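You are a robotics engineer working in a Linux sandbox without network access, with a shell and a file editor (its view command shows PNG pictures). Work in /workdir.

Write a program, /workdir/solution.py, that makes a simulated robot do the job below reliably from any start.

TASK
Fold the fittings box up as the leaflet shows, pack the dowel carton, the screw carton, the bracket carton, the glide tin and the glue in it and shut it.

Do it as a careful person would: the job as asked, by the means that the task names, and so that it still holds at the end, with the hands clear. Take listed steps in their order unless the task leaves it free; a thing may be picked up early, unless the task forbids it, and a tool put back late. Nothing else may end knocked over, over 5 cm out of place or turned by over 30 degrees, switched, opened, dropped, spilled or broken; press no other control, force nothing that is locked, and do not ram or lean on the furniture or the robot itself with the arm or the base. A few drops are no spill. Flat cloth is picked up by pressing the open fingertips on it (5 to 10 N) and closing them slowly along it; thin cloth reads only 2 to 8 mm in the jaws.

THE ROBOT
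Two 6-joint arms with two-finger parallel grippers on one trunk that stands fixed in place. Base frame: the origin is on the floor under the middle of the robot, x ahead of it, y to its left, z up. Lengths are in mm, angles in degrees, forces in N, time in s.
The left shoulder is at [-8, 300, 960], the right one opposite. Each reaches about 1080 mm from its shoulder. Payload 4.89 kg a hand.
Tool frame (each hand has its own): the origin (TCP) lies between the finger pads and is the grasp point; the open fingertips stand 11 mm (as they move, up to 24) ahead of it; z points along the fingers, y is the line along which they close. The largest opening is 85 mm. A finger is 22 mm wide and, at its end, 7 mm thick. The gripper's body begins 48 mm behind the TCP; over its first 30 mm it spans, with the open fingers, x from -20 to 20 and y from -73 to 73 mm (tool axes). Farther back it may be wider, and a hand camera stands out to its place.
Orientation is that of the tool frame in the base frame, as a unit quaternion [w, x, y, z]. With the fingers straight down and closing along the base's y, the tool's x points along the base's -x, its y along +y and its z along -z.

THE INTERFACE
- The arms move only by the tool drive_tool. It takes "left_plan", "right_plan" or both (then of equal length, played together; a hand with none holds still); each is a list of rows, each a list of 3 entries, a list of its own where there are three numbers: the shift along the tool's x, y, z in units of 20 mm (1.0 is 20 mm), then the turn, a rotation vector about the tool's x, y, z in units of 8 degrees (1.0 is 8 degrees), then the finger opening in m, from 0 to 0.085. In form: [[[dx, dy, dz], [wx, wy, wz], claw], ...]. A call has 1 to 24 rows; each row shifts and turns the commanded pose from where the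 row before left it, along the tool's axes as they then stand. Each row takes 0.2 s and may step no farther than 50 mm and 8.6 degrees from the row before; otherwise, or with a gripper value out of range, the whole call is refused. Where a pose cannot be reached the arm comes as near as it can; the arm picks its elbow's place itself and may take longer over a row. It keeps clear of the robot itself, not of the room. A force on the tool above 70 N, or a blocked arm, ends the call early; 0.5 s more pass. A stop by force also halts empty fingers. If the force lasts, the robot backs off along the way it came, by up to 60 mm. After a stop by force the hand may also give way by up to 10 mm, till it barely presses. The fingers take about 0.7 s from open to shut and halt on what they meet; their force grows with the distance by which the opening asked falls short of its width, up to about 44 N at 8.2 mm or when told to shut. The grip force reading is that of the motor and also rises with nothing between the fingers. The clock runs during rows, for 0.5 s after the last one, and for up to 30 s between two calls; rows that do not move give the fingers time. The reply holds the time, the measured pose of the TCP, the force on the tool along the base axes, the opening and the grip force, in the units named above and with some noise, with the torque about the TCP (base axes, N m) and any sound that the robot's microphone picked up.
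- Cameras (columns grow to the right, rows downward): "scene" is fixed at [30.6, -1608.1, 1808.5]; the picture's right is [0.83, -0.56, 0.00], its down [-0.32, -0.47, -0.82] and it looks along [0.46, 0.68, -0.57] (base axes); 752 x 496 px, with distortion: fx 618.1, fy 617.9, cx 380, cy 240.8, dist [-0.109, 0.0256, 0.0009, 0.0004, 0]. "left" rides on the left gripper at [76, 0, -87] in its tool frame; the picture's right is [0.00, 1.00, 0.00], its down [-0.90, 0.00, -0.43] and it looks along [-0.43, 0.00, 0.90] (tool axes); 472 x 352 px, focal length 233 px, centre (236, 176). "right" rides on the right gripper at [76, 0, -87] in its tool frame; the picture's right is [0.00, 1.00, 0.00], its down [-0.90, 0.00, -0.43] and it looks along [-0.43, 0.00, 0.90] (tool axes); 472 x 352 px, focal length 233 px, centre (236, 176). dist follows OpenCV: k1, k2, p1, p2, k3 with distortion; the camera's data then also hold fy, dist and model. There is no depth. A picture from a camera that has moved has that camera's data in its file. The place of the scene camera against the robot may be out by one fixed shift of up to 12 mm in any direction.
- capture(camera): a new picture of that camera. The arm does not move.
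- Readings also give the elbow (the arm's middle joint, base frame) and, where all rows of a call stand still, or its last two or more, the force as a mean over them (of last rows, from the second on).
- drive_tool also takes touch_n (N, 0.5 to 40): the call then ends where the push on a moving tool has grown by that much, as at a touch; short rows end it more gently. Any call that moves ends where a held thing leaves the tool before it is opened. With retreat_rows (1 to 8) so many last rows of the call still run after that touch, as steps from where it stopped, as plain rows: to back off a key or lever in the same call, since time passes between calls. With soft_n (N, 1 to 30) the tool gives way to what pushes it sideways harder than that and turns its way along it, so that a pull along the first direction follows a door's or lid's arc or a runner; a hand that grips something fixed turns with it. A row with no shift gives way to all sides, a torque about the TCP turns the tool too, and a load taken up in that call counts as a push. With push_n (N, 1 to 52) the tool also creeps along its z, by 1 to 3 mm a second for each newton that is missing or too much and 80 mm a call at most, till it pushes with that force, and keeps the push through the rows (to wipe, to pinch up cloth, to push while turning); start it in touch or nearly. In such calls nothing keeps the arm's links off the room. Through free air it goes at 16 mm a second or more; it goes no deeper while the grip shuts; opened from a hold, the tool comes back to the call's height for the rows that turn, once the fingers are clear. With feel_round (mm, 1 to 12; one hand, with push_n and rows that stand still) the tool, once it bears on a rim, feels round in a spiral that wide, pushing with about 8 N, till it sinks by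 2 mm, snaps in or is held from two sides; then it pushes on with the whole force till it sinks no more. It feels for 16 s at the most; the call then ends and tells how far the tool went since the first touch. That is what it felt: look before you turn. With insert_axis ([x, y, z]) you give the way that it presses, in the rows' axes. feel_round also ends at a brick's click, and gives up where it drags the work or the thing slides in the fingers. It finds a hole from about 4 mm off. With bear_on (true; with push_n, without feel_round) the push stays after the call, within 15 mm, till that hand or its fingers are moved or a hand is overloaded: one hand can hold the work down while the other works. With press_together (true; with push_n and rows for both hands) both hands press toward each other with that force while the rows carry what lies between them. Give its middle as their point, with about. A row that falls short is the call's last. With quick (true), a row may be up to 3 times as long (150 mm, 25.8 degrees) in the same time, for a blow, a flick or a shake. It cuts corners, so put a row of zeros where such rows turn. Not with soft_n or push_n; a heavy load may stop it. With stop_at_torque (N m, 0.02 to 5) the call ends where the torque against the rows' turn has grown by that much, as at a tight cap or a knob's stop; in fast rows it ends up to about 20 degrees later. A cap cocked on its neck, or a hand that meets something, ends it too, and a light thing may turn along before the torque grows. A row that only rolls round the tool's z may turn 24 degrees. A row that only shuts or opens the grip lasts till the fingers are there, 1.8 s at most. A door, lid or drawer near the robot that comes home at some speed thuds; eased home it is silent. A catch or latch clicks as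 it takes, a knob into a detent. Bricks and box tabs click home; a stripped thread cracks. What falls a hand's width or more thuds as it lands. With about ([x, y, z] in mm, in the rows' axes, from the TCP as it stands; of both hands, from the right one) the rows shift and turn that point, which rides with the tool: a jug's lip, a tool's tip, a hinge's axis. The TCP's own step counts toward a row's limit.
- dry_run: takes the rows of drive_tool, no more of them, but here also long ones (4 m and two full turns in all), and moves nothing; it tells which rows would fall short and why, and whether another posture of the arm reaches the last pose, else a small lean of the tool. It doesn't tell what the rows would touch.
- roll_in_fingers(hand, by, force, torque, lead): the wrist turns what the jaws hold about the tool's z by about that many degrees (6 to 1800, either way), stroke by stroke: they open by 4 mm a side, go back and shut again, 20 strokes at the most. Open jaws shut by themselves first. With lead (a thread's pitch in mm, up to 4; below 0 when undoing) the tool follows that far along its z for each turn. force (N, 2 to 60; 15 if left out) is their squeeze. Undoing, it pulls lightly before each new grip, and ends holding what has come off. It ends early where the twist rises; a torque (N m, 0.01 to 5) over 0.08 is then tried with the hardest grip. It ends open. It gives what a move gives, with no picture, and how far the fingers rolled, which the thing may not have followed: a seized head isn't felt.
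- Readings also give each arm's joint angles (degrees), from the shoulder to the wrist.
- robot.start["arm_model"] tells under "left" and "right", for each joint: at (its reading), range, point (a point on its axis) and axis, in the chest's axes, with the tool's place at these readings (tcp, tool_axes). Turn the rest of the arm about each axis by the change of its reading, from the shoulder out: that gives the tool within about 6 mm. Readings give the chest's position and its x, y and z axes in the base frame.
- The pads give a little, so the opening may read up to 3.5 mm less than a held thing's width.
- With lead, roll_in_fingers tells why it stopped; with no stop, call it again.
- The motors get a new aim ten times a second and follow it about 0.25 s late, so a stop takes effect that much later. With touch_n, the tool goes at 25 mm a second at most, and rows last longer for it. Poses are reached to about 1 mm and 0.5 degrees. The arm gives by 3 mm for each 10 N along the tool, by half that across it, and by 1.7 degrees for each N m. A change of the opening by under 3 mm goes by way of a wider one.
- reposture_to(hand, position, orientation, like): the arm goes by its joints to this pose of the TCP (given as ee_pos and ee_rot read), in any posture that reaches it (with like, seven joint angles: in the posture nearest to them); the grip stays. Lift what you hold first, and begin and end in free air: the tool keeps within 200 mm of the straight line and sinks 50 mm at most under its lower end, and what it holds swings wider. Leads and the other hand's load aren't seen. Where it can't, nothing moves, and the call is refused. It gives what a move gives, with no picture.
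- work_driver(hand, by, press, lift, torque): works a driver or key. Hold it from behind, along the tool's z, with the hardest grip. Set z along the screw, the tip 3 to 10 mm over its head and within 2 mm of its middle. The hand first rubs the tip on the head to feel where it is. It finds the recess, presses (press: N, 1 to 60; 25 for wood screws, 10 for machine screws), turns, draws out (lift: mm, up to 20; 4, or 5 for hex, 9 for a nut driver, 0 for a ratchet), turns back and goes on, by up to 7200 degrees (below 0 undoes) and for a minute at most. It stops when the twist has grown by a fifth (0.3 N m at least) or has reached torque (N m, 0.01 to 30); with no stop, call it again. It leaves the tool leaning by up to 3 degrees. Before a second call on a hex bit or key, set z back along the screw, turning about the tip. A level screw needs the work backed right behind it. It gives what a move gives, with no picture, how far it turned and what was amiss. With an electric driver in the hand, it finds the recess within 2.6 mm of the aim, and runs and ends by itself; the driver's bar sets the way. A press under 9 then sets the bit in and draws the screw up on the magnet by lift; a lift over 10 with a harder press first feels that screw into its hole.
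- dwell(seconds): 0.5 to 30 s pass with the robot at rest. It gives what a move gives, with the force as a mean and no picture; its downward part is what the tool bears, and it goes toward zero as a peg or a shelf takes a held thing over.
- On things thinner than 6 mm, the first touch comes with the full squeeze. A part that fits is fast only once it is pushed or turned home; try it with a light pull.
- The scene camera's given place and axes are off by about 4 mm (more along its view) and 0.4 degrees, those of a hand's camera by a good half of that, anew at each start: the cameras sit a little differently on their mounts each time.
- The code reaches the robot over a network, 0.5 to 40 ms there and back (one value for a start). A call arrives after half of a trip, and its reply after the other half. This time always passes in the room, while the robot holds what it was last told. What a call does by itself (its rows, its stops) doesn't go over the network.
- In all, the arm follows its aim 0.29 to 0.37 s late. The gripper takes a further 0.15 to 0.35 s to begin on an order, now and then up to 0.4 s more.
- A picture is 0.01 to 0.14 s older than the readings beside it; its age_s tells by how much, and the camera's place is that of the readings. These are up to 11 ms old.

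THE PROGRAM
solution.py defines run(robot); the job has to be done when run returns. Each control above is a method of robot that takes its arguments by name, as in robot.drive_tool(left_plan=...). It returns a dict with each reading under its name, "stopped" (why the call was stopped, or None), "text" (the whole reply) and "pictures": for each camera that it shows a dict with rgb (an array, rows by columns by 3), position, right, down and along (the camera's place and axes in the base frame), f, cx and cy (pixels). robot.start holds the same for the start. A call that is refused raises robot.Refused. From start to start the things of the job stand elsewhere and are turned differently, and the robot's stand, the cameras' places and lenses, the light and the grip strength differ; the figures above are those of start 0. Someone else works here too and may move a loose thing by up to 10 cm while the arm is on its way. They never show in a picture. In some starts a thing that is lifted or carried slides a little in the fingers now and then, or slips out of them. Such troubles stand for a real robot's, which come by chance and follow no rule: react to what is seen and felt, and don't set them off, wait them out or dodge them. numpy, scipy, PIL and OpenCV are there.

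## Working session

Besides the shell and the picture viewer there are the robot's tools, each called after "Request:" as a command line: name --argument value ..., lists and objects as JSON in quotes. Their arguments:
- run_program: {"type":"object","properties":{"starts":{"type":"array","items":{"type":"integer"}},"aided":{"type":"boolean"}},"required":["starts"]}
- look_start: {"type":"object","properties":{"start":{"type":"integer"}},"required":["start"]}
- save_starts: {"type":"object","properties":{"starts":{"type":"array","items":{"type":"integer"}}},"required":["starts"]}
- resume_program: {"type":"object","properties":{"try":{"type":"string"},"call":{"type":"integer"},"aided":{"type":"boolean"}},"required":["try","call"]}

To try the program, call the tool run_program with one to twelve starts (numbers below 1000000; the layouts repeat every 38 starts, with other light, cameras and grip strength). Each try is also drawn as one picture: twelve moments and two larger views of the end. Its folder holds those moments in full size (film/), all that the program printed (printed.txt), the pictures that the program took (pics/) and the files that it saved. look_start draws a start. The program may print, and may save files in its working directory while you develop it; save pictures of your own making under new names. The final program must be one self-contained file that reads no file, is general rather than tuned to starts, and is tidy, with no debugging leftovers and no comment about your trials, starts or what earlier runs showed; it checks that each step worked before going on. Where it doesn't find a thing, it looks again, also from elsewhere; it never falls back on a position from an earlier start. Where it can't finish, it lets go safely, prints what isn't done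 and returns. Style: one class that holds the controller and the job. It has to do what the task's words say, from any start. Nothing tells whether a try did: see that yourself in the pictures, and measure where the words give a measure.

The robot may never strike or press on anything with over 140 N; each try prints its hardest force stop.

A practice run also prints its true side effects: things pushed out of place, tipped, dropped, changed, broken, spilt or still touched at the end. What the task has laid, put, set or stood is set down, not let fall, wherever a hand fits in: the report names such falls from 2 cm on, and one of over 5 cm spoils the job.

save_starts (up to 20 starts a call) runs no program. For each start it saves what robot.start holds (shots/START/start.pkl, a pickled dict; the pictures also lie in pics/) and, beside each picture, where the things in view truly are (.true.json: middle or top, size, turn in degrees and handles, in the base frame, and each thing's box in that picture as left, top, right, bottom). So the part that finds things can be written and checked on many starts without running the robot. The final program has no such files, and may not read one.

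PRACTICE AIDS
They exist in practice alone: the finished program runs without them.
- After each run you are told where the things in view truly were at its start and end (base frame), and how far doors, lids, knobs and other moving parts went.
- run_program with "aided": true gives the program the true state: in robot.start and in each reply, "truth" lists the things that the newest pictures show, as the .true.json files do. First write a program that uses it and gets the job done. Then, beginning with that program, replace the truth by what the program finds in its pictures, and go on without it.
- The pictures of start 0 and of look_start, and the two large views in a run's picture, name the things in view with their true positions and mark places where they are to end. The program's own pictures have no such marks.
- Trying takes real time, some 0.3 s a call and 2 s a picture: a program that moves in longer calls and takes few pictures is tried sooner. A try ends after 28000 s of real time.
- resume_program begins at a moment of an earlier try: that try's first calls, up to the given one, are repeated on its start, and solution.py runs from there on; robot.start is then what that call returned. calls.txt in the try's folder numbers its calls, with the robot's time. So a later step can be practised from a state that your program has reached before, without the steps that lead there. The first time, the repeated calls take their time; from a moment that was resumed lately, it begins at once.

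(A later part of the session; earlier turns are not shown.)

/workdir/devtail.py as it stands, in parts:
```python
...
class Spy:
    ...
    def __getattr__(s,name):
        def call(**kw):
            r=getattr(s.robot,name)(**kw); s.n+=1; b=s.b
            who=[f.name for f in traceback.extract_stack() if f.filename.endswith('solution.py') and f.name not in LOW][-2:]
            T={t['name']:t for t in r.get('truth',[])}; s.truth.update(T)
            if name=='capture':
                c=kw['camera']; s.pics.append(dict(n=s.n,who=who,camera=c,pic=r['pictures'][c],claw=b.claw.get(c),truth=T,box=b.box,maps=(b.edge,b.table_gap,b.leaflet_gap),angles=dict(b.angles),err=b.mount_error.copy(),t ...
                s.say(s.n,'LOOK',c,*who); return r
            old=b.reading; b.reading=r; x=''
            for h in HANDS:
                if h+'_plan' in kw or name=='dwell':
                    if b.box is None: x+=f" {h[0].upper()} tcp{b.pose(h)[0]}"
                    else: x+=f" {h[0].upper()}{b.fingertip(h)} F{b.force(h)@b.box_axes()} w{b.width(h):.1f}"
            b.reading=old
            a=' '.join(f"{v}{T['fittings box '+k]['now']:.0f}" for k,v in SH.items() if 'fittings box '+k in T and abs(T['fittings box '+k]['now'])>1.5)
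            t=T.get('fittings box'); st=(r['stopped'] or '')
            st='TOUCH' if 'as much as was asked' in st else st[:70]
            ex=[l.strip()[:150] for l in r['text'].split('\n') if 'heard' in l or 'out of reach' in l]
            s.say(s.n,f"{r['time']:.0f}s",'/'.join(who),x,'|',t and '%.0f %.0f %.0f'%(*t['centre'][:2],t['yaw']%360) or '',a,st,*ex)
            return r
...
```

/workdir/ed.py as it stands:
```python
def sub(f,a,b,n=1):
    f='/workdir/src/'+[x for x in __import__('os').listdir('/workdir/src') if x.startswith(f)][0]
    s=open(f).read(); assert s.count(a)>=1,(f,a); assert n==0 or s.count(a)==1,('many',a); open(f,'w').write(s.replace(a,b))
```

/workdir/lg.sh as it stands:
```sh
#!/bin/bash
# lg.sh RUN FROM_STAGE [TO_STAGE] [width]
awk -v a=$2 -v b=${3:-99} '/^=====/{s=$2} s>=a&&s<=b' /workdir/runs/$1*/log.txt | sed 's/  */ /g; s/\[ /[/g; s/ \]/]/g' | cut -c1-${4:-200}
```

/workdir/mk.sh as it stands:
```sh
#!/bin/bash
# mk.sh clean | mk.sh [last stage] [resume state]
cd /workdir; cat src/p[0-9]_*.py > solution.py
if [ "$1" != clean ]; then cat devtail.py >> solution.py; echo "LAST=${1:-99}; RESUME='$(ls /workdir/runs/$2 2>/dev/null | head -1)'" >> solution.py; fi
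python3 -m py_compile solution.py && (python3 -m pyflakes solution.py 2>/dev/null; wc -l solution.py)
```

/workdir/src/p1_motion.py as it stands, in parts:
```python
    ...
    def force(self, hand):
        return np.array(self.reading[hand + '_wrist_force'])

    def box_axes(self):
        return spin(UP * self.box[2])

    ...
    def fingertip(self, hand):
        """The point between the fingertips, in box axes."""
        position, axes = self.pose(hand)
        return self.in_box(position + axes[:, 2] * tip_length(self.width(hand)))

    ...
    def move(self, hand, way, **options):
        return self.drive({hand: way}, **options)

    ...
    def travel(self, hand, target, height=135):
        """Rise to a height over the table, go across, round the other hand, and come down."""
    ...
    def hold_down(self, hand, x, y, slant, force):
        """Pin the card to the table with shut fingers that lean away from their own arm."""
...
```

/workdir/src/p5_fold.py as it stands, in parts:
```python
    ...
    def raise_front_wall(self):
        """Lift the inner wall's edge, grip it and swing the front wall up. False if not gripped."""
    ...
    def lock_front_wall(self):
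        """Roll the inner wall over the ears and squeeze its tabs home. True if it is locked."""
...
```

```bash
cd /workdir; cat src/p3_plan.py src/p4_items.py
```

```text
    # ---------------------------------------------------------------- making room

    def work_pose(self):
        """Where both arms reach all of the blank."""
        return np.array([np.clip(self.edge + 150, 740, 758), -165.0, 180.0])

    def off_work_pose(self, poses):
        error = poses - self.work_pose()
        error[..., 2] = wrap(error[..., 2])
        return np.linalg.norm(np.maximum(np.abs(error) - (8, 10, 1.5), 0) * (2, 1, 6), axis=-1)

    def plan_pushes(self, obstacles):
        """Up to three pushes (push, length) that bring the blank nearest to the work pose."""
        gap = self.leaflet_gap
        for spot in obstacles:
            gap = np.minimum(gap, np.linalg.norm(MAP_CELLS[..., :2] - spot[:2], axis=-1) - 42)
        margin = min(12, self.read_map(gap, flat_points(self.box, BLANK_RIM)).min() - 4)
        lengths = np.r_[0:60:10, 60:120:20, 120:361:30]
        beam, best = [(0.0, self.box, [])], (5 * self.off_work_pose(self.box), [])
        for _ in range(3):
            poses, spent = np.array([b[1] for b in beam]), np.array([b[0] for b in beam])
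            options = []
            for push in edge_pushes():
                point, inward, opening, centre, rate = push
                after = pushed(poses[:, None], centre, rate * lengths)
                fingers = flat_points(after, point - inward * (20 + np.array([-0.5j, 0.5j]) * (opening + 8)))
                out = fingers.mean(-2) - ARM_FOOT['right']
                reach = np.linalg.norm(out, axis=-1)
                along = np.abs(cos(bearing(out.T).T - after[..., 2] - np.angle(inward, deg=True)))
                good = ((self.read_map(gap, flat_points(after, BLANK_RIM)).min(-1) >= margin)
                        & (self.read_map(gap, fingers).min(-1) > 22) & (reach < 900 + 95 * along ** 1.3)
                        & (reach > 450) & (np.abs(rate * lengths) < 0.9) & (lengths < 2.5 * opening * (1 + (opening > 80)))
                        & (flat_points(after, BLANK_MIDDLE)[..., 0, 0] > self.edge + 65))
                good = np.logical_and.accumulate(good, axis=1) & (lengths > 0)
                cost = (spent[:, None] + 145 - opening + 0.15 * lengths + 10 * abs(rate * BLANK_SPREAD)
                        + 30 * (fingers[:, :1, :, 0].min(-1) < self.edge + 10))
                off = self.off_work_pose(after)
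                options += [(cost[i, j] + 0.5 * off[i, j], cost[i, j], off[i, j], after[i, j],
                             beam[i][2] + [(push, lengths[j])]) for i, j in np.argwhere(good)]
            for _, cost, off, _, plan in options:
                if cost + 5 * off < best[0]:
                    best = cost + 5 * off, plan
            cells = {}
            for _, cost, _, pose, plan in sorted(options, key=lambda option: option[0]):
                cells.setdefault(tuple((pose / (12, 25, 3)).round()), (cost, pose, plan))
            beam = list(cells.values())[:300]
            if not beam:
                break
        return best[1]

    def parking_spots(self):
        """Five spots at the right end of the table, clear of the blank's way, farthest first."""
        swept, pose = np.zeros(MAP_SHAPE, np.uint8), self.box
        paint(swept, (flat_points(pose, BLANK_RIM) - MAP_CORNER)[:, ::-1] / CELL)
        for (point, inward, _, centre, rate), length in self.plan_pushes([]):
            shape = np.r_[BLANK_RIM, point - inward * (38 + np.array([-55j, 55j]))]
            for part in np.linspace(0, length, 8):
                outline = flat_points(pushed(pose, centre, rate * part), shape)
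                paint(swept, (outline - MAP_CORNER)[:, ::-1] / CELL)
            pose = pushed(pose, centre, rate * length)
        cells = MAP_CELLS[..., :2]
        reach = np.linalg.norm(cells - ARM_FOOT['right'], axis=-1)
        room = np.minimum(distance_from(swept > 0), self.leaflet_gap - 15)
        cost = (np.maximum(reach - 880, 0) + 3 * np.maximum(75 - room, 0)
                + 3 * np.maximum(60 - self.table_gap, 0) + 0.1 * reach - 0.2 * np.minimum(room, 110))
        free = (room > 45) & (self.table_gap > 42) & (reach < 985) & (cells[..., 1] < -640)
        for spacing in (90, 84, 78):
            spots, left = [], free.copy()
            while left.any() and len(spots) < len(ITEMS):
                spots.append(cells[left][cost[left].argmin()])
                left &= np.linalg.norm(cells - spots[-1], axis=-1) >= spacing
            if len(spots) == len(ITEMS):
                return sorted(spots, key=lambda spot: spot[1])
        raise Trouble('there is no room to put the fittings aside')

    def push_blank(self, push, length):
        """Slide the blank along an arc with two fingertips against its edge."""
        point, inward, opening, centre, rate = push
        poses = pushed(self.box, centre, rate * np.linspace(0, length, int(length / 12) + 2))
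        spots, behind = (flat_points(poses, point - inward * back)[:, 0] for back in (0, 9))
        headings = poses[:, 2] + np.angle(inward, deg=True)
        out = bearing(spots[0] - ARM_FOOT['right'])
        headings += out + wrap(headings[0] - out, 180) - headings[0]
        pushing = np.sign(level(headings[0])[:2] @ (spots[0] - behind[0]))

        def target(spot, heading, height):
            axes = pitched(heading, pitch)
            corner = np.r_[spot, TABLE + height] - pushing * level(heading) * 11 * cos(pitch)
            return corner + UP * 11 * sin(pitch) - axes[:, 2] * tip_length(opening), axes, opening

        for pitch in range(0, 33, 4):
            way = [target(spot, heading, 0.5) for spot, heading in zip(spots, headings)]
            start = target(behind[0], headings[0], 5)
            if min(spare_reach('right', p, axes[:, 2]) for p, axes, _ in [start] + way) > 4:
                break
        self.travel('right', (start[0] + 35 * UP, *start[1:]))
        self.skim('right', start)
        height = self.pose('right')[0][2]
        for first in range(0, len(way), 5):
            self.aim['right'] = (np.r_[self.aim['right'][0][:2], self.pose('right')[0][2]], self.aim['right'][1])
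            if self.move('right', [(np.r_[p[:2], height], axes) for p, axes, _ in way[first:first + 5]], touch_n=9):
                break
            self.box = poses[min(first + 4, len(way) - 1)]
        self.shift('right', -pushing * level(bearing(-self.aim['right'][1][:, 0])) * 4 + 3 * UP)
        self.shift('right', 60 * UP)

    def bring_blank(self):
        for _ in range(9):
            self.inspect(0, 80, 320)
            if self.off_work_pose(self.box) < 15:
                return
            plan = self.plan_pushes([item['pose'] for item in self.items.values()])
            if not plan:
                break
            try:
                self.push_blank(*plan[0])
            except Trouble:
                self.shift('right', 60 * UP)
        raise Trouble('the blank could not be brought within reach of both hands')

    # ---------------------------------------------------------------- finding the fittings

    def overview(self, y):
        heading = (y + 450) / 28
        self.travel('right', (np.array([650, y, 1100.0]), pitched(heading, 10), 0), 300)
        return self.look()

    def peer(self, spot):
        """A near view of a spot on the table."""
        out = spot[:2] - ARM_FOOT['right']
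        axes = pitched(bearing(out), np.clip((np.linalg.norm(out) - 875) / 5, 0, 32))
        if self.angles and spot[1] > self.box[1] - 260 and spot[0] < self.box[0] + 120:
            axes = pitched(90, 0)
        position = np.r_[spot[:2], TABLE + 15] - axes[:, 2] * 125
        self.travel('right', (position, axes, 85), 120)
        return self.look()

    def hunt(self, names, views):
        """Look closely at each patch of colour in the views till these items are found."""
        visited = []
        for colours in ([ITEMS[name][0] for name in names], ['white']):
            for spot in [spot for view in views for spot in self.spots(view, colours)]:
                missing = [name for name in names if name not in self.items]
                known = visited + [item['pose'] for item in self.items.values()]
                if (not missing or np.linalg.norm(spot[:2] - ARM_FOOT['right']) > 1120
                        or any(np.linalg.norm(spot[:2] - other[:2]) < 42 for other in known)):
                    continue
                visited.append(spot)
                view = self.peer(spot)
                for name in missing:
                    self.note_item(view, name)
        return all(name in self.items for name in names)

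    def note_item(self, view, name):
        item = self.find_item(view, name)
        if item:
            self.items[name] = item
        return bool(item)

    def search(self, names):
        """Look for items all over the table, from several places."""
        for y in (-850, -500, -150, -680, -320):
            if self.hunt(names, [self.overview(y)]):
                return
        raise Trouble('not found: ' + ', '.join(name for name in names if name not in self.items))

    def survey(self):
        """Find the table, the leaflet, the blank and the five items."""
        self.rest('left')
        views = [self.overview(y) for y in (-850, -500, -150)]
        for more in ((), (-980, -680, -320, 0)):
            views += [self.overview(y) for y in more]
            try:
                self.map_table(views)
            except Trouble:
                continue
            self.box = self.search_blank(views)
            if self.box is not None and self.locate(views):
                break
        else:
            raise Trouble('the flat box was not found on the table')
        if not self.hunt(list(ITEMS), views[::-1]):
            self.search([name for name in ITEMS if name not in self.items])

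    # ---------------------------------------------------------------- moving the fittings

    def footprint(self, name):
        """The middle, the way of the long side and the half sizes of what an item covers."""
        item, nozzle = self.items[name], NOZZLE * (name == 'glue')
        way = level(item['pose'][2])[:2]
        return item['pose'][:2] + way * nozzle / 2, way, np.array(item['size'][:2]) / 2 + (nozzle / 2, 0)

    def clearance(self, points, but):
        """How far each point on the table is from the nearest item but one."""
        gaps = [np.full(len(points), 500.0)]
        for name in self.items.keys() - {but}:
            middle, way, half = self.footprint(name)
            offset = (np.asarray(points)[:, :2] - middle) @ np.array([way, (-way[1], way[0])]).T
            gaps.append(np.linalg.norm(np.maximum(np.abs(offset) - half, 0), axis=1))
        return np.min(gaps, 0)

    def choose_grasp(self, name, least_pitch):
        """The grasp that is within reach, leaves the fingers most room and leans least."""
        item = self.items[name]
        (length, width, _), centre = item['size'], item['pose'][:2]
        out = bearing(centre - ARM_FOOT['right'])
        if length == width:
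            ways = [(turn, 0, width, 0) for turn in range(0, 180, 15)]
        else:
            ways = [(0, skew, width, 1.5 * abs(skew)) for skew in (0, 12, -12, 24, -24)]
            ways += [(90, 0, length, 45)] * ('carton' in name)
        grasps = []
        for turn, skew, span, cost in ways:
            heading = out + wrap(item['pose'][2] + turn + skew - out, 180)
            if self.in_tray(centre) and self.angles:
                heading = self.box[2] + wrap(heading - self.box[2], 180)
            ahead, aside = level(heading), level(heading + 90)
            for pitch in range(least_pitch, 39, 2):
                axes = pitched(heading, pitch)
                back = 8 * (pitch > 24 and length != width)
                tip = np.r_[centre, TABLE + item['floor'] + 6 + 11 * sin(pitch)] + ahead * (9 * sin(pitch) - back)
                position = tip - axes[:, 2] * tip_length(span)
                if spare_reach('right', position, axes[:, 2]) > 3:
                    break
            else:
                continue
            for play in (26, 16, 10):
                opening = min(85, span + play + 0.4 * abs(skew))
                fingers = np.array([tip + ahead * x + aside * s * (opening / 2 + y) for s in (1, -1)
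                                    for x in (11, 0, -11 - 25 * sin(pitch)) for y in (2, 12)])
                room = min(self.clearance(fingers, name).min(), self.read_map(self.leaflet_gap, fingers).min())
                if pitch > 22:
                    room = min(room, self.clearance([position - ahead * 110], name)[0] - 30)
                grasps.append({'cost': cost + pitch + (26 - play) + 12 * max(0, 5 - room) + abs(heading - out) / 30,
                               'position': position, 'axes': axes, 'opening': opening, 'span': span,
                               'heading': heading, 'pitch': pitch, 'across': span == width and not skew})
        if not grasps:
            raise Trouble(f'the {name} is out of reach')
        return min(grasps, key=lambda grasp: grasp['cost'])

    def pick(self, name, least_pitch):
        """Find an item, look again from just above it and grip it. Gives the grasp."""
        for _ in range(5):
            last = self.items.pop(name, None)
            if not (last and self.note_item(self.peer(last['pose']), name)):
                self.search([name])
            grasp = self.choose_grasp(name, least_pitch)
            above = 70 if self.angles and self.in_tray(grasp['position']) else 42
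            self.travel('right', (grasp['position'] - grasp['axes'][:, 2] * above, grasp['axes'], 85), 80)
            before = self.items[name]['pose']
            self.note_item(self.look(), name)
            if np.linalg.norm((self.items[name]['pose'] - before)[:2]) > 12:
                continue
            again = self.choose_grasp(name, least_pitch)
            if abs(again['heading'] - grasp['heading']) < 40:
                grasp = again
            position, axes = grasp['position'], grasp['axes']
            self.move('right', [(position - axes[:, 2] * (above - 8), axes, grasp['opening'])] * 3)
            if not self.move('right', [(position,)], touch_n=6):
                self.grip('right', 0)
                if abs(self.width('right') - grasp['span']) < 4.5:
                    self.holding = self.width('right')
                    return grasp
                self.grip('right', grasp['opening'])
            self.shift('right', -axes[:, 2] * above)
        raise Trouble(f'the {name} could not be picked up')

    def held_at(self, name, grasp, spot, heading, height):
        """The target that holds the gripped item over a spot, its underside at a height."""
        item, turn = self.items[name], spin(UP * (heading - grasp['heading']))
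        offset = grasp['position'] - np.r_[self.footprint(name)[0], TABLE + item['floor']]
        return np.r_[spot[:2], TABLE + height] + turn @ offset, turn @ grasp['axes']

    def low_way(self, name, grasp, goal, heading):
        """Targets that take a gripped item to over a goal, as low as the other items allow."""
        start, routes = self.footprint(name)[0], []
        corners = [np.array([self.edge + x, start[1] + part * (goal[1] - start[1])])
                   for x in (60, 125, 190, 255) for part in (0, 0.3, 0.6, 1)]
        for corner in [(start + goal) / 2] + corners:
            legs = [np.linspace(a, b, int(np.linalg.norm(b - a) / 40) + 2)[1:] for a, b in ((start, corner), (corner, goal))]
            points = np.vstack([start, *legs])
            crowded = np.convolve(self.clearance(points, name) < 42, np.ones(3), 'same') > 0
            turns = grasp['heading'] + (heading - grasp['heading']) * np.linspace(0, 1, len(points))
            way = [self.held_at(name, grasp, point, turn, 38 if high else 14)
                   for point, turn, high in zip(points, turns, crowded)]
            cost = (len(points) + 3 * crowded.sum()
                    + np.maximum(80 - self.read_map(self.leaflet_gap, points), 0).sum()
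                    + 10 * sum(max(0, 1 - spare_reach('right', p, axes[:, 2])) for p, axes in way))
            routes.append((cost, way))
        return min(routes, key=lambda route: route[0])[1]

    def carry(self, name, way):
        """Move a gripped item; if it slips, note where to look for it."""
        start = self.aim['right'][0]
        try:
            self.move('right', way)
        except Slipped:
            here = self.pose('right')[0]
            self.items[name]['pose'] = here + (start - here) * min(1, 70 / np.linalg.norm(start - here + 1e-6))
            self.shift('right', 60 * UP)
            raise

    def set_down(self, grasp, target):
        """Lower the item till it is borne, and let go. False, still holding, if borne too high."""
        self.move('right', [(target[0] - 5 * UP, target[1])], touch_n=3)
        if self.pose('right')[0][2] > target[0][2] + 13:
            return False
        self.holding = None
        self.move('right', [(self.aim['right'][0] + 0.5 * UP, None, min(85, grasp['span'] + 12))] * 3)
        return True

    def put(self, name, grasp, spot, heading):
        """Take a gripped item to a spot on the table and leave it there."""
        self.carry(name, self.low_way(name, grasp, spot, heading))
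        target = self.held_at(name, grasp, spot, heading, 0)
        if not self.set_down(grasp, target):
            raise Trouble(f'there is no room to set the {name} down')
        self.shift('right', -target[1][:, 2] * 45)
        item, turned = self.items[name], heading - grasp['heading']
        item['pose'] = np.r_[spot + spin(UP * turned)[:2, :2] @ (item['pose'][:2] - self.footprint(name)[0]),
                             item['pose'][2] + turned]
        item['floor'] = 0.0

    def free_spot(self, name, near):
        """A spot within easy reach where an item can be set down to be gripped anew."""
        cells = MAP_CELLS[::2, ::2, :2].reshape(-1, 2)
        good = ((np.linalg.norm(cells - ARM_FOOT['right'], axis=1) < 870) & (self.clearance(cells, name) > 62)
                & (self.read_map(self.table_gap, cells) > 55) & (self.read_map(self.leaflet_gap, cells) > 90))
        if self.angles:
            good &= cells[:, 1] < self.box[1] - 230
        if not good.any():
            raise Trouble(f'there is no room to set the {name} down')
        return cells[good][np.linalg.norm(cells[good] - near[:2], axis=1).argmin()]

    def fetch(self, name, least_pitch, deliver):
        """Grip an item across its width and deliver it; pick it up again if it slips."""
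        for _ in range(12):
            try:
                grasp = self.pick(name, least_pitch)
                if grasp['pitch'] > max(20, least_pitch) or not grasp['across']:
                    spot = self.free_spot(name, grasp['position'])
                    self.put(name, grasp, spot, bearing(spot - ARM_FOOT['right']))
                elif deliver(grasp):
                    return
            except Slipped:
                print(f'The {name} slipped; picking it up again.')
        raise Trouble(f'the {name} could not be moved')

    def clear_table(self):
        """Put the items aside, since they lie where the box has to be folded."""
        waiting = set(ITEMS)
        for spot in self.parking_spots():
            name = min(waiting, key=lambda name: self.choose_grasp(name, 0)['cost']
                       + np.linalg.norm(self.items[name]['pose'][:2] - spot) / 20)
            out = spot - ARM_FOOT['right']

            def deliver(grasp):
                self.put(name, grasp, spot, bearing(out))
                return True

            self.fetch(name, int(np.clip((np.linalg.norm(out) - 895) / 4, 0, 24)), deliver)
            waiting.remove(name)

    def pack_item(self, name):
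        """Carry an item low up to the box, over the wall and down into its place."""
        def deliver(grasp):
            x, y = ITEMS[name][2]
            heading = self.box[2]
            before, beside, over, place = (
                self.held_at(name, grasp, placed((px, y, 0), self.box), heading, height)
                for px, height in ((-205, 14), (-165, 64), (x, 62), (x, CARD)))
            way = [] if self.in_tray(grasp['position']) else (
                self.low_way(name, grasp, placed((-205, y, 0), self.box)[:2], heading) + [beside])
            self.carry(name, (way or [(np.r_[grasp['position'][:2], over[0][2]],)])
                       + [over, (place[0] + 32 * UP,)])
            if not self.set_down(grasp, place):
                self.carry(name, [over, beside, before])
                self.items[name]['pose'][:2] = placed((-205, y, 0), self.box)[:2]
                self.set_down(grasp, (before[0] - 14 * UP, before[1]))
                self.shift('right', 45 * UP)
                self.inspect(-20, -10, 300, 90)
                return False
            self.shift('right', 70 * UP)
            self.items[name]['pose'] = np.r_[placed((x, y, 0), self.box)[:2], heading]
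            return self.note_item(self.peer(self.items[name]['pose']), name) and self.lies_well(name)

        self.fetch(name, 0, deliver)

    def lies_well(self, name):
        """Whether an item lies in the box, clear of where the wings and the flap go."""
        middle, way, half = self.footprint(name)
        corners = [self.in_box(np.r_[middle + a * half[0] * way + b * half[1] * np.array([-way[1], way[0]]), 0])
                   for a in (1, -1) for b in (1, -1)]
        if name == 'glide tin':
            corners = [self.in_box(np.r_[middle, 0]) + s * half[0] * np.array([1, 1, 0]) for s in (1, -1)]
        low, high = np.min(corners, 0), np.max(corners, 0)
        return low[0] > -94 and high[0] < 94 and low[1] > -70 and high[1] < 84

    def pack(self):
        for name in sorted(ITEMS, key=lambda name: -self.items[name]['pose'][1]):
            self.pack_item(name)
```

```bash
cd /workdir; cat > /tmp/e.py <<'E'
from ed import sub
sub('p5','''    def lock_front_wall(self):
        """Roll the inner wall over the ears and squeeze its tabs home. True if it is locked."""
        hand, hem = 'left', self.at_hem
        self.travel(hand, hem(-185, 38, 35, 50), 135)
        self.move(hand, [hem(-96, 38, 35, 50), hem(-95, 41, 18, 46), hem(-94, 42, 0, 42)], step=8, turn=4)
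        for z, opening in ((36, 40), (28, 38), (20, 35), (12, 33)):
''','''    def lock_front_wall(self, rolled):
        """Roll the inner wall over the ears and squeeze its tabs home. True if it is locked."""
        hand, hem = 'left', self.at_hem
        if rolled:
            entry = [(-185, 38, 35, 50), (-96, 38, 35, 50), (-95, 41, 18, 46), (-94, 42, 0, 42)]
        else:
            entry = [(-195, 62, 30), (-140, 64, 30), (-100, 66, 20), (-80, 70, 10), (-58, 72), (-58, 59), (-58, 59),
                     (-68, 59, 0, 10), (-78, 59, 0, 20), (-88, 59, 0, 30), (-100, 59, 0, 42), (-100, 59, 0, 42),
                     (-100, 59, 0, 42), (-98, 48, 0, 42)]
        self.travel(hand, hem(*entry[0]), 135)
        self.move(hand, [hem(*point) for point in entry], step=8, turn=4)
        for z, opening in ((40, 40), (30, 38), (22, 34), (12, 33)):
''')
sub('p5','''        raised = False
        for _ in range(4):
            self.hold_down('right', 0, 35, 22, 45)
            raised = raised or self.raise_front_wall()
            locked = raised and self.lock_front_wall()
''','''        raised = rolled = False
        for _ in range(4):
            self.hold_down('right', 0, 35, 22, 45)
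            raised = raised or self.raise_front_wall()
            locked, rolled = raised and self.lock_front_wall(rolled), raised
''')
sub('p5',"{'front wall': 50, 'wall top': 35, 'inner wall': 25}","{'front wall': 51, 'wall top': 57, 'inner wall': 49}")
E
python3 /tmp/e.py; ./lg.sh 049 7 7 | grep -v "hold_down\|skim\|meet_edge"; ./mk.sh 99 '050*/state7.pkl'
```

```text
===== 7 raise and lock the front wall call 184
191 404s fold_front/raise_front_wall L[-1.3 -171.3 41.6] F[-0.8 1. -0.4] w59.8 | 778 -131 194 Rs88 Ls85 Rfe72 Lfe81 Rbe5 Lbe-39 
196 410s fold_front/raise_front_wall L[1.8 -165.7 4.3] F[0.8 -0.9 0.4] w59.8 | 778 -131 194 Rs88 Ls85 Rfe72 Lfe81 Rbe5 Lbe-39 TOUCH
197 411s fold_front/raise_front_wall L[1.6 -164.6 4.4] F[0.2 -10.6 0.] w61.6 | 778 -131 194 Rs88 Ls85 Rfe72 Lfe81 Rbe5 Lbe-39 
198 415s fold_front/raise_front_wall L[-0.3 -143.4 45.9] F[5.5 -9.1 5.4] w61.6 | 779 -131 194 Rs88 Ls85 Rfe72 Lfe81 Rbe4 Lbe-39 wt36 iw16 
199 417s fold_front/raise_front_wall L[-0.5 -171.8 7.3] F[-0.4 -0.6 -0.4] w59.8 | 779 -131 194 Rs88 Ls85 Rfe72 Lfe81 Rbe4 Lbe-39 wt14 iw2 
200 419s fold_front/raise_front_wall L[-0.7 -141.1 37.4] F[-0.2 -5.8 4.2] w61.3 | 779 -132 194 Rs88 Ls85 Rfe72 Lfe81 Rbe4 Lbe-39 wt41 iw15 
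201 421s fold_front/raise_front_wall L[-0.2 -154.6 36.7] F[-1.8 5.3 0.7] w3.2 | 779 -131 194 Rs88 Ls85 Rfe72 Lfe81 Rbe4 Lbe-39 fw11 wt38 iw14 
202 425s fold_front/raise_front_wall L[0.4 -86.6 86.5] F[-0.7 -4. -12.6] w2.5 | 779 -131 194 Rs80 Ls84 Rfe89 Lfe89 Rbe4 Lbe-39 fw87 wt11 bw2 
203 427s fold_front/raise_front_wall L[-1.5 -126.3 116.3] F[-0.2 0.4 -0.1] w30.0 | 779 -131 194 Rs80 Ls84 Rfe76 Lfe81 Rbe4 Lbe-39 fw41 wt18 iw3 
204 429s fold_front/lock_front_wall L[-0.3 -193.6 61.7] F[-0.3 -0.5 0.2] w0.2 | 779 -131 194 Rs80 Ls84 Rfe76 Lfe81 Rbe4 Lbe-39 fw41 wt18 iw3 
205 435s fold_front/lock_front_wall L[-0.6 -57. 62.6] F[0.3 0.8 5.2] w0.2 | 779 -131 194 Rs84 Ls84 Rfe97 Lfe97 Rbe4 Lbe-39 fw90 wt62 iw15 
206 435s fold_front/lock_front_wall L[-0.6 -57.1 62.5] F[-0.5 1.6 5.2] w0.2 | 779 -131 194 Rs84 Ls84 Rfe97 Lfe97 Rbe4 Lbe-39 fw90 wt62 iw15 
207 437s fold_front/lock_front_wall L[-0.8 -77.7 62.1] F[-0.1 0.9 4.3] w42.6 | 779 -131 194 Rs85 Ls85 Rfe93 Lfe93 Rbe4 Lbe-39 fw87 wt69 iw12 
208 439s fold_front/lock_front_wall L[-0.6 -76.4 51.7] F[1.8 0.5 3.7] w42.6 | 779 -131 194 Rs88 Ls88 Rfe92 Lfe92 Rbe4 Lbe-39 fw87 wt82 iw15 
209 441s fold_front/lock_front_wall L[-0.6 -72.8 42.3] F[0.6 -0.7 3.2] w40.5 | 779 -131 194 Rs90 Ls90 Rfe90 Lfe93 Rbe4 Lbe-39 fw90 wt94 iw12 
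210 442s fold_front/lock_front_wall L[-0.6 -73.7 34.2] F[2. 2. 5.3] w38.1 | 779 -131 194 Rs90 Ls90 Rfe90 Lfe90 Rbe4 Lbe-39 fw90 wt98 iw21 
211 444s fold_front/lock_front_wall L[-0.3 -75. 24.4] F[0.2 5. 2.9] w35.0 | 779 -131 194 Rs90 Ls90 Rfe90 Lfe90 Rbe4 Lbe-39 fw90 wt98 iw37 
212 445s fold_front/lock_front_wall L[-0.1 -78.5 19.4] F[-0.9 4.9 2.] w28.5 | 779 -131 194 Rs90 Ls90 Rfe90 Lfe90 Rbe4 Lbe-39 fw90 wt98 iw50 
213 446s fold_front/lock_front_wall L[0.4 -81.5 17.7] F[0.2 7.6 -0.6] w21.1 | 779 -131 194 Rs90 Ls90 Rfe90 Lfe90 Rbe4 Lbe-39 fw89 wt97 iw63 
214 448s fold_front/lock_front_wall L[-0.4 -80.3 11.] F[0.1 2.5 5.4] w24.9 | 779 -131 194 Rs90 Ls90 Rfe90 Lfe90 Rbe4 Lbe-39 fw89 wt97 iw62 
215 450s fold_front/lock_front_wall L[-0.3 -82.1 10.8] F[0.9 5.7 5.8] w20.0 | 779 -131 194 Rs90 Ls90 Rfe90 Lfe90 Rbe4 Lbe-39 fw89 wt84 iw81 
216 451s fold_front/lock_front_wall L[-0.6 -83.9 10.8] F[1.7 4.3 9.3] w16.4 | 779 -131 194 Rs90 Ls90 Rfe90 Lfe90 Rbe4 Lbe-39 fw89 wt76 iw95 
217 452s fold_front/lock_front_wall L[-0.5 -84.3 10.7] F[1.8 5.4 9.6] w16.0 | 779 -131 194 Rs90 Ls90 Rfe90 Lfe90 Rbe4 Lbe-39 fw89 wt74 iw97 
218 454s fold_front/lock_front_wall L[-0.5 -87.2 10.5] F[1.6 -0.1 8.2] w9.2 | 779 -131 194 Rs90 Ls90 Rfe90 Lfe90 Rbe4 Lbe-39 fw90 wt71 iw109 
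219 456s fold_front/lock_front_wall L[-0.1 -89.2 100.4] F[-0.7 -0.1 -0.3] w30.0 | 779 -131 194 Rs90 Ls90 Rfe90 Lfe90 Rbe4 Lbe-39 fw90 wt79 iw100 
220 457s fold_front/lift_off R[6.2 32.2 93.1] F[-0.3 -0. 0.6] w0.0 | 779 -131 194 Rs90 Ls90 Rfe90 Lfe90 Rbe4 Lbe-39 fw90 wt79 iw100 
221 460s look_at_tray/make_way L[19. -341.2 145.1] F[-0.1 0.1 0.6] w0.0 | 779 -131 194 Rs90 Ls90 Rfe90 Lfe90 Rbe4 Lbe-39 fw90 wt79 iw100 
222 464s look_at_tray/inspect R[8.3 39.6 276.6] F[-0.3 -0.2 0.1] w0.0 | 779 -131 194 Rs90 Ls90 Rfe90 Lfe90 Rbe4 Lbe-39 fw90 wt79 iw100 
223 LOOK right look_at_tray inspect
 = fit_box n=228 
 = locate True [778.7 -131.3 194.] err[-0.3 -0.3 -0.]
 = measure_angle front wall 90.0
1667 solution.py
```

Request:
resume_program --try "050_start10" --call 183 --aided true

```text
start 10: the program ran to its end; ended at 436 s after 24 calls; force stops 1, the hardest at 70 N; side effects: none; picture: runs/052_start10/film.png
truly, at the start (base frame, mm): fittings box middle [769.0, -367.0, 741.0], turned 175.0 degrees; dowel carton middle [642.0, -113.0, 753.0], turned 96.0 degrees; fittings box inside top [769.0, -368.0, 743.0], turned 175.0 degrees; screw carton middle [662.0, -17.0, 752.0], turned 71.0 degrees; bracket carton middle [939.0, -176.0, 754.0], turned 30.0 degrees; glide tin middle [781.0, -107.0, 751.0], turned 172.0 degrees; glue middle [837.0, -16.0, 750.0], turned -42.0 degrees; fittings box right side middle [642.0, -356.0, 741.0], turned to 0.0 degrees (shut 90.0, open 0.0); fittings box right back ear middle [632.0, -471.0, 741.0], turned to 0.0 degrees (shut 90.0, open 0.0); fittings box right front ear middle [653.0, -238.0, 741.0], turned to -0.0 degrees (shut 90.0, open 0.0); fittings box right lid wing middle [632.0, -587.0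, 741.0], turned to 0.0 degrees (shut 90.0, open 0.0); fittings box back wall middle [758.0, -483.0, 741.0], turned to -0.0 degrees (shut 90.0, open 0.0); fittings box front wall middle [779.0, -250.0, 741.0], turned to -0.0 degrees (shut 90.0, open 0.0); fittings box wall top middle [781.0, -222.0, 741.0], turned to -0.0 degrees (shut 90.0, open 0.0); fittings box inner wall middle [784.0, -194.0, 741.0], turned to -0.0 degrees (shut 90.0, open 0.0); fittings box lid middle [749.0, -594.0, 741.0], turned to 0.0 degrees (shut 90.0, open 0.0)
truly, at the end (base frame, mm): fittings box middle [759.0, -202.0, 742.0], turned -179.0 degrees; dowel carton middle [740.0, -875.0, 753.0], turned -33.0 degrees; fittings box inside top [759.0, -203.0, 743.0], turned -179.0 degrees; screw carton middle [646.0, -851.0, 752.0], turned -37.0 degrees; bracket carton middle [647.0, -947.0, 754.0], turned -41.0 degrees; glide tin middle [741.0, -964.0, 751.0], turned 105.0 degrees; glue middle [823.0, -843.0, 750.0], turned -29.0 degrees; fittings box lid flap middle [767.0, -537.0, 741.0], turned to -0.0 degrees (shut 90.0, open 0.0); fittings box right lid wing middle [648.0, -436.0, 742.0], turned to 0.1 degrees (shut 90.0, open 0.0); fittings box lid middle [765.0, -430.0, 741.0], turned to 0.0 degrees (shut 90.0, open 0.0); fittings box inner wall middle [755.0, -59.0, 803.0], turned to 6.3 degrees (shut 90.0, open 0.0); fittings box right back ear middle [685.0, -296.0, 769.0], turned to 81.2 degrees (shut 90.0, open 0.0); fittings box left lid wing middle [881.0, -430.0, 742.0], turned to 0.3 degrees (shut 90.0, open 0.0); fittings box wall top middle [756.0, -71.0, 778.0], turned to 16.7 degrees (shut 90.0, open 0.0); fittings box back wall middle [762.0, -318.0, 741.0], turned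 to -0.0 degrees (shut 90.0, open 0.0); fittings box right front ear middle [681.0, -110.0, 770.0], turned to 79.8 degrees (shut 90.0, open 0.0)
truly, parts that move: fittings box right side turns from 90 (shut) to 0 (open) degrees: 0 at the start, 0 to 87.6 on the way, 83.6 at the end; fittings box right back ear turns from 90 (shut) to 0 (open) degrees: 0 at the start, 0 to 81.4 on the way, 81.2 at the end; fittings box right front ear turns from 90 (shut) to 0 (open) degrees: -0 at the start, -0 to 89.3 on the way, 79.8 at the end; fittings box right lid wing turns from 90 (shut) to 0 (open) degrees: 0 at the start, 0 to 0.1 on the way, 0.1 at the end; fittings box back wall turns from 90 (shut) to 0 (open) degrees: -0 at the start, -0 to 2.5 on the way, -0 at the end; fittings box front wall turns from 90 (shut) to 0 (open) degrees: -0 at the start, -0.1 to 87.9 on the way, 42.4 at the end; fittings box wall top turns from 90 (shut) to 0 (open) degrees: -0 at the start, -0 to 38.6 on the way, 16.7 at the end; fittings box inner wall turns from 90 (shut) to 0 (open) degrees: -0 at the start, -0 to 18.7 on the way, 6.3 at the end
[7:184@390s] Stopped: stopped in row 1 (right hand): the force on the tool passed its limit at 70 N (the readings are from after the stop).
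Not done: raise and lock the front wall; crease the flap and the wings; raise the back wall; turn the box; pack the fittings; shut the box.
```

```bash
cd /workdir; ./lg.sh 052 7 7 260; cat runs/052*/calls.txt | tail -30 | cut -c1-200
```

```text
===== 7 raise and lock the front wall call 184
185 393s fold_front/hold_down R[0.1 34.7 61.2] F[0.4 -0.2 0.6] w0.0 | 756 -157 181 Rs88 Ls83 Rfe79 Lfe75 Rbe81 Lbe73 
186 395s fold_front/hold_down R[0. 34.8 14.3] F[-0.3 -0.2 -0.1] w0.0 | 756 -157 181 Rs88 Ls83 Rfe79 Lfe75 Rbe81 Lbe73 
187 396s fold_front/hold_down R[-0.2 34.6 12.3] F[0.6 0.3 -0.9] w0.0 | 756 -157 181 Rs88 Ls83 Rfe79 Lfe75 Rbe81 Lbe73 
188 397s fold_front/hold_down R[-0.1 35. 6.8] F[-0.4 1.3 0.9] w0.0 | 756 -157 181 Rs88 Ls83 Rfe79 Lfe75 Rbe81 Lbe73 TOUCH
189 399s hold_down/bear_down R[-0.3 34.8 5.9] F[12.6 -1.3 43.9] w0.0 | 756 -157 182 Rs88 Ls83 Rfe79 Lfe75 Rbe81 Lbe73 
190 400s hold_down/bear_down R[-0.3 34.8 5.9] F[2.9 -0.7 43.8] w0.0 | 756 -157 182 Rs88 Ls83 Rfe79 Lfe75 Rbe81 Lbe73 
191 403s fold_front/raise_front_wall L[1.1 -173.6 44.7] F[1.1 -0.4 0.5] w60.4 | 756 -157 182 Rs88 Ls83 Rfe79 Lfe75 Rbe81 Lbe73 
192 404s raise_front_wall/skim L[2.1 -175.4 10.1] F[0.7 0.3 0.1] w60.4 | 756 -157 182 Rs88 Ls83 Rfe79 Lfe75 Rbe81 Lbe73 
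193 405s raise_front_wall/skim L[-0.9 -174.2 7.5] F[0.1 -0.4 -0.4] w60.4 | 756 -157 182 Rs88 Ls83 Rfe79 Lfe75 Rbe81 Lbe73 
194 406s raise_front_wall/skim L[-1.5 -174.1 4.] F[-0.6 2.2 0.4] w60.4 | 757 -157 182 Rs88 Ls83 Rfe79 Lfe75 Rbe81 Lbe73 TOUCH
195 407s raise_front_wall/skim L[-1.5 -173.9 3.9] F[-1. -1. 1.3] w60.4 | 757 -157 182 Rs88 Ls83 Rfe79 Lfe75 Rbe81 Lbe73 
196 409s fold_front/raise_front_wall L[-0.6 -165.9 3.9] F[1.4 -1.4 1.4] w60.3 | 757 -157 182 Rs88 Ls83 Rfe79 Lfe75 Rbe81 Lbe73 TOUCH
197 409s fold_front/raise_front_wall L[-0.8 -165. 3.6] F[3.3 -9.7 0.8] w61.7 | 757 -157 181 Rs88 Ls83 Rfe79 Lfe75 Rbe81 Lbe73 
198 413s fold_front/raise_front_wall L[-0.9 -143.6 46.] F[3.8 -10.2 7.3] w61.7 | 757 -157 181 Rs88 Ls83 Rfe79 Lfe75 Rbe81 Lbe73 wt35 iw19 
199 415s fold_front/raise_front_wall L[-0.3 -172.9 6.6] F[-0.1 0.9 0.1] w59.9 | 757 -157 181 Rs88 Ls83 Rfe79 Lfe75 Rbe81 Lbe73 wt13 iw5 
200 418s fold_front/raise_front_wall L[-1.4 -139.8 36.9] F[-0.7 -6. 3.] w60.7 | 757 -157 181 Rs88 Ls83 Rfe79 Lfe75 Rbe81 Lbe73 fw2 wt39 iw18 
201 420s fold_front/raise_front_wall L[-0.1 -154.5 35.] F[-1.1 4.2 0.9] w2.7 | 757 -157 181 Rs88 Ls83 Rfe79 Lfe75 Rbe81 Lbe73 fw11 wt35 iw17 
202 423s fold_front/raise_front_wall L[-0. -86.9 87.1] F[1.6 -4.3 -11.9] w2.7 | 757 -157 181 Rs84 Ls80 Rfe89 Lfe89 Rbe81 Lbe73 fw88 wt8 bw2 
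203 424s fold_front/raise_front_wall L[-1.2 -87.2 84.] F[0.3 -0.6 0.9] w30.1 | 757 -158 181 Rs84 Ls80 Rfe86 Lfe85 Rbe81 Lbe73 fw72 wt20 iw7 stopped in row 1 (right hand): the force on the tool passed its limit 
204 429s let_go/rest R[149.4 459.4 263.] F[-0.1 -0.6 0.] w0.0 | 759 -202 181 Rs84 Ls80 Rfe81 Lfe77 Rbe81 Lbe73 fw47 wt18 iw6 
205 431s let_go L[-1.4 -86.6 85.5] F[-0.4 -0.7 0.5] w43.7 | 759 -202 181 Rs84 Ls80 Rfe80 Lfe76 Rbe81 Lbe73 fw42 wt17 iw6 
206 434s let_go/rest L[176. -390.2 267.6] F[0.5 0.2 0.3] w43.7 | 759 -202 181 Rfe80 Rbe81 wt17 iw6 
207 436s let_go/rest R[148.3 459.8 265.7] F[0.9 1. 0.7] w0.0 | 759 -202 181 Rfe80 Rbe81 wt17 iw6 
178 377.5 s drive_tool
179 380.3 s drive_tool
180 381.5 s drive_tool
181 384.1 s drive_tool
182 388.5 s drive_tool
183 388.5 s capture
184 389.5 s dwell
185 393.4 s drive_tool
186 395.0 s drive_tool
187 396.2 s drive_tool
188 397.3 s drive_tool
189 398.9 s drive_tool
190 400.3 s drive_tool
191 402.7 s drive_tool
192 404.1 s drive_tool
193 405.4 s drive_tool
194 406.5 s drive_tool
195 407.3 s drive_tool
196 408.6 s drive_tool
197 409.4 s drive_tool
198 413.0 s drive_tool
199 415.0 s drive_tool
200 417.6 s drive_tool
201 419.7 s drive_tool
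202 423.1 s drive_tool
203 424.5 s drive_tool
204 429.1 s drive_tool
205 430.7 s drive_tool
206 434.5 s drive_tool
207 435.9 s drive_tool
```

```bash
cd /workdir; python3 - <<'E'
s=open('devtail.py').read()
s=s.replace("""            b.reading=old
""","""                elif b.box is not None and np.linalg.norm(b.force(h))>8: x+=f" ({h[0]}{(b.force(h)@b.box_axes()).round().astype(int)}z{b.fingertip(h)[2]:.1f})"
            b.reading=old
            if r['stopped'] and 'as much as was asked' not in r['stopped']: open('stops.txt','a').write(f"--- {s.n}\\n{r['text']}\\n")
""")
open('devtail.py','w').write(s)
E
./mk.sh 7 '050*/state7.pkl'
```

```text
1669 solution.py
```

Request:
resume_program --try "050_start10" --call 183 --aided true

```text
start 10: the program ran to its end; ended at 463 s after 39 calls; force stops 0; side effects: none; picture: runs/053_start10/film.png
truly, at the start (base frame, mm): fittings box middle [769.0, -367.0, 741.0], turned 175.0 degrees; dowel carton middle [642.0, -113.0, 753.0], turned 96.0 degrees; fittings box inside top [769.0, -368.0, 743.0], turned 175.0 degrees; screw carton middle [662.0, -17.0, 752.0], turned 71.0 degrees; bracket carton middle [939.0, -176.0, 754.0], turned 30.0 degrees; glide tin middle [781.0, -107.0, 751.0], turned 172.0 degrees; glue middle [837.0, -16.0, 750.0], turned -42.0 degrees; fittings box right side middle [642.0, -356.0, 741.0], turned to 0.0 degrees (shut 90.0, open 0.0); fittings box right back ear middle [632.0, -471.0, 741.0], turned to 0.0 degrees (shut 90.0, open 0.0); fittings box right front ear middle [653.0, -238.0, 741.0], turned to -0.0 degrees (shut 90.0, open 0.0); fittings box right lid wing middle [632.0, -587.0, 741.0], turned to 0.0 degrees (shut 90.0, open 0.0); fittings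 box back wall middle [758.0, -483.0, 741.0], turned to -0.0 degrees (shut 90.0, open 0.0); fittings box front wall middle [779.0, -250.0, 741.0], turned to -0.0 degrees (shut 90.0, open 0.0); fittings box wall top middle [781.0, -222.0, 741.0], turned to -0.0 degrees (shut 90.0, open 0.0); fittings box inner wall middle [784.0, -194.0, 741.0], turned to -0.0 degrees (shut 90.0, open 0.0); fittings box lid middle [749.0, -594.0, 741.0], turned to 0.0 degrees (shut 90.0, open 0.0)
truly, at the end (base frame, mm): fittings box middle [758.0, -158.0, 741.0], turned -179.0 degrees; fittings box inside top [758.0, -159.0, 743.0], turned -179.0 degrees; glue middle [823.0, -843.0, 750.0], turned -29.0 degrees; fittings box wall top middle [756.0, -69.0, 792.0], turned to 80.9 degrees (shut 90.0, open 0.0); fittings box inner wall middle [756.0, -73.0, 768.0], turned to 98.2 degrees (shut 90.0, open 0.0); fittings box right side middle [656.0, -160.0, 767.0], turned to 90.3 degrees (shut 90.0, open 0.0); fittings box front wall middle [755.0, -66.0, 767.0], turned to 89.5 degrees (shut 90.0, open 0.0); fittings box right back ear middle [686.0, -252.0, 766.0], turned to 81.4 degrees (shut 90.0, open 0.0); fittings box left side middle [859.0, -155.0, 767.0], turned to 90.1 degrees (shut 90.0, open 0.0); fittings box left front ear middle [828.0, -68.0, 766.0], turned to 89.6 degrees (shut 90.0, open 0.0); fittings box left back ear middle [834.0, -252.0, 766.0], turned to 73.2 degrees (shut 90.0, open 0.0); fittings box back wall middle [760.0, -274.0, 742.0], turned to 0.3 degrees (shut 90.0, open 0.0); fittings box lid middle [763.0, -386.0, 742.0], turned to -0.4 degrees (shut 90.0, open 0.0); fittings box right lid wing middle [647.0, -392.0, 742.0], turned to 0.1 degrees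 (shut 90.0, open 0.0); fittings box left lid wing middle [880.0, -386.0, 742.0], turned to 0.0 degrees (shut 90.0, open 0.0)
truly, parts that move: fittings box right side turns from 90 (shut) to 0 (open) degrees: 0 at the start, 0 to 90.3 on the way, 90.3 at the end; fittings box right back ear turns from 90 (shut) to 0 (open) degrees: 0 at the start, 0 to 81.4 on the way, 81.4 at the end; fittings box right front ear turns from 90 (shut) to 0 (open) degrees: -0 at the start, -0 to 103.2 on the way, 89.6 at the end; fittings box right lid wing turns from 90 (shut) to 0 (open) degrees: 0 at the start, 0 to 0.1 on the way, 0.1 at the end; fittings box back wall turns from 90 (shut) to 0 (open) degrees: -0 at the start, -0 to 2.1 on the way, 0.3 at the end; fittings box front wall turns from 90 (shut) to 0 (open) degrees: -0 at the start, -0.1 to 91.5 on the way, 89.5 at the end; fittings box wall top turns from 90 (shut) to 0 (open) degrees: -0 at the start, -0 to 97.7 on the way, 80.9 at the end; fittings box inner wall turns from 90 (shut) to 0 (open) degrees: -0 at the start, -0.5 to 102.6 on the way, 98.2 at the end
[7:184@390s] [8:222@463s]
```

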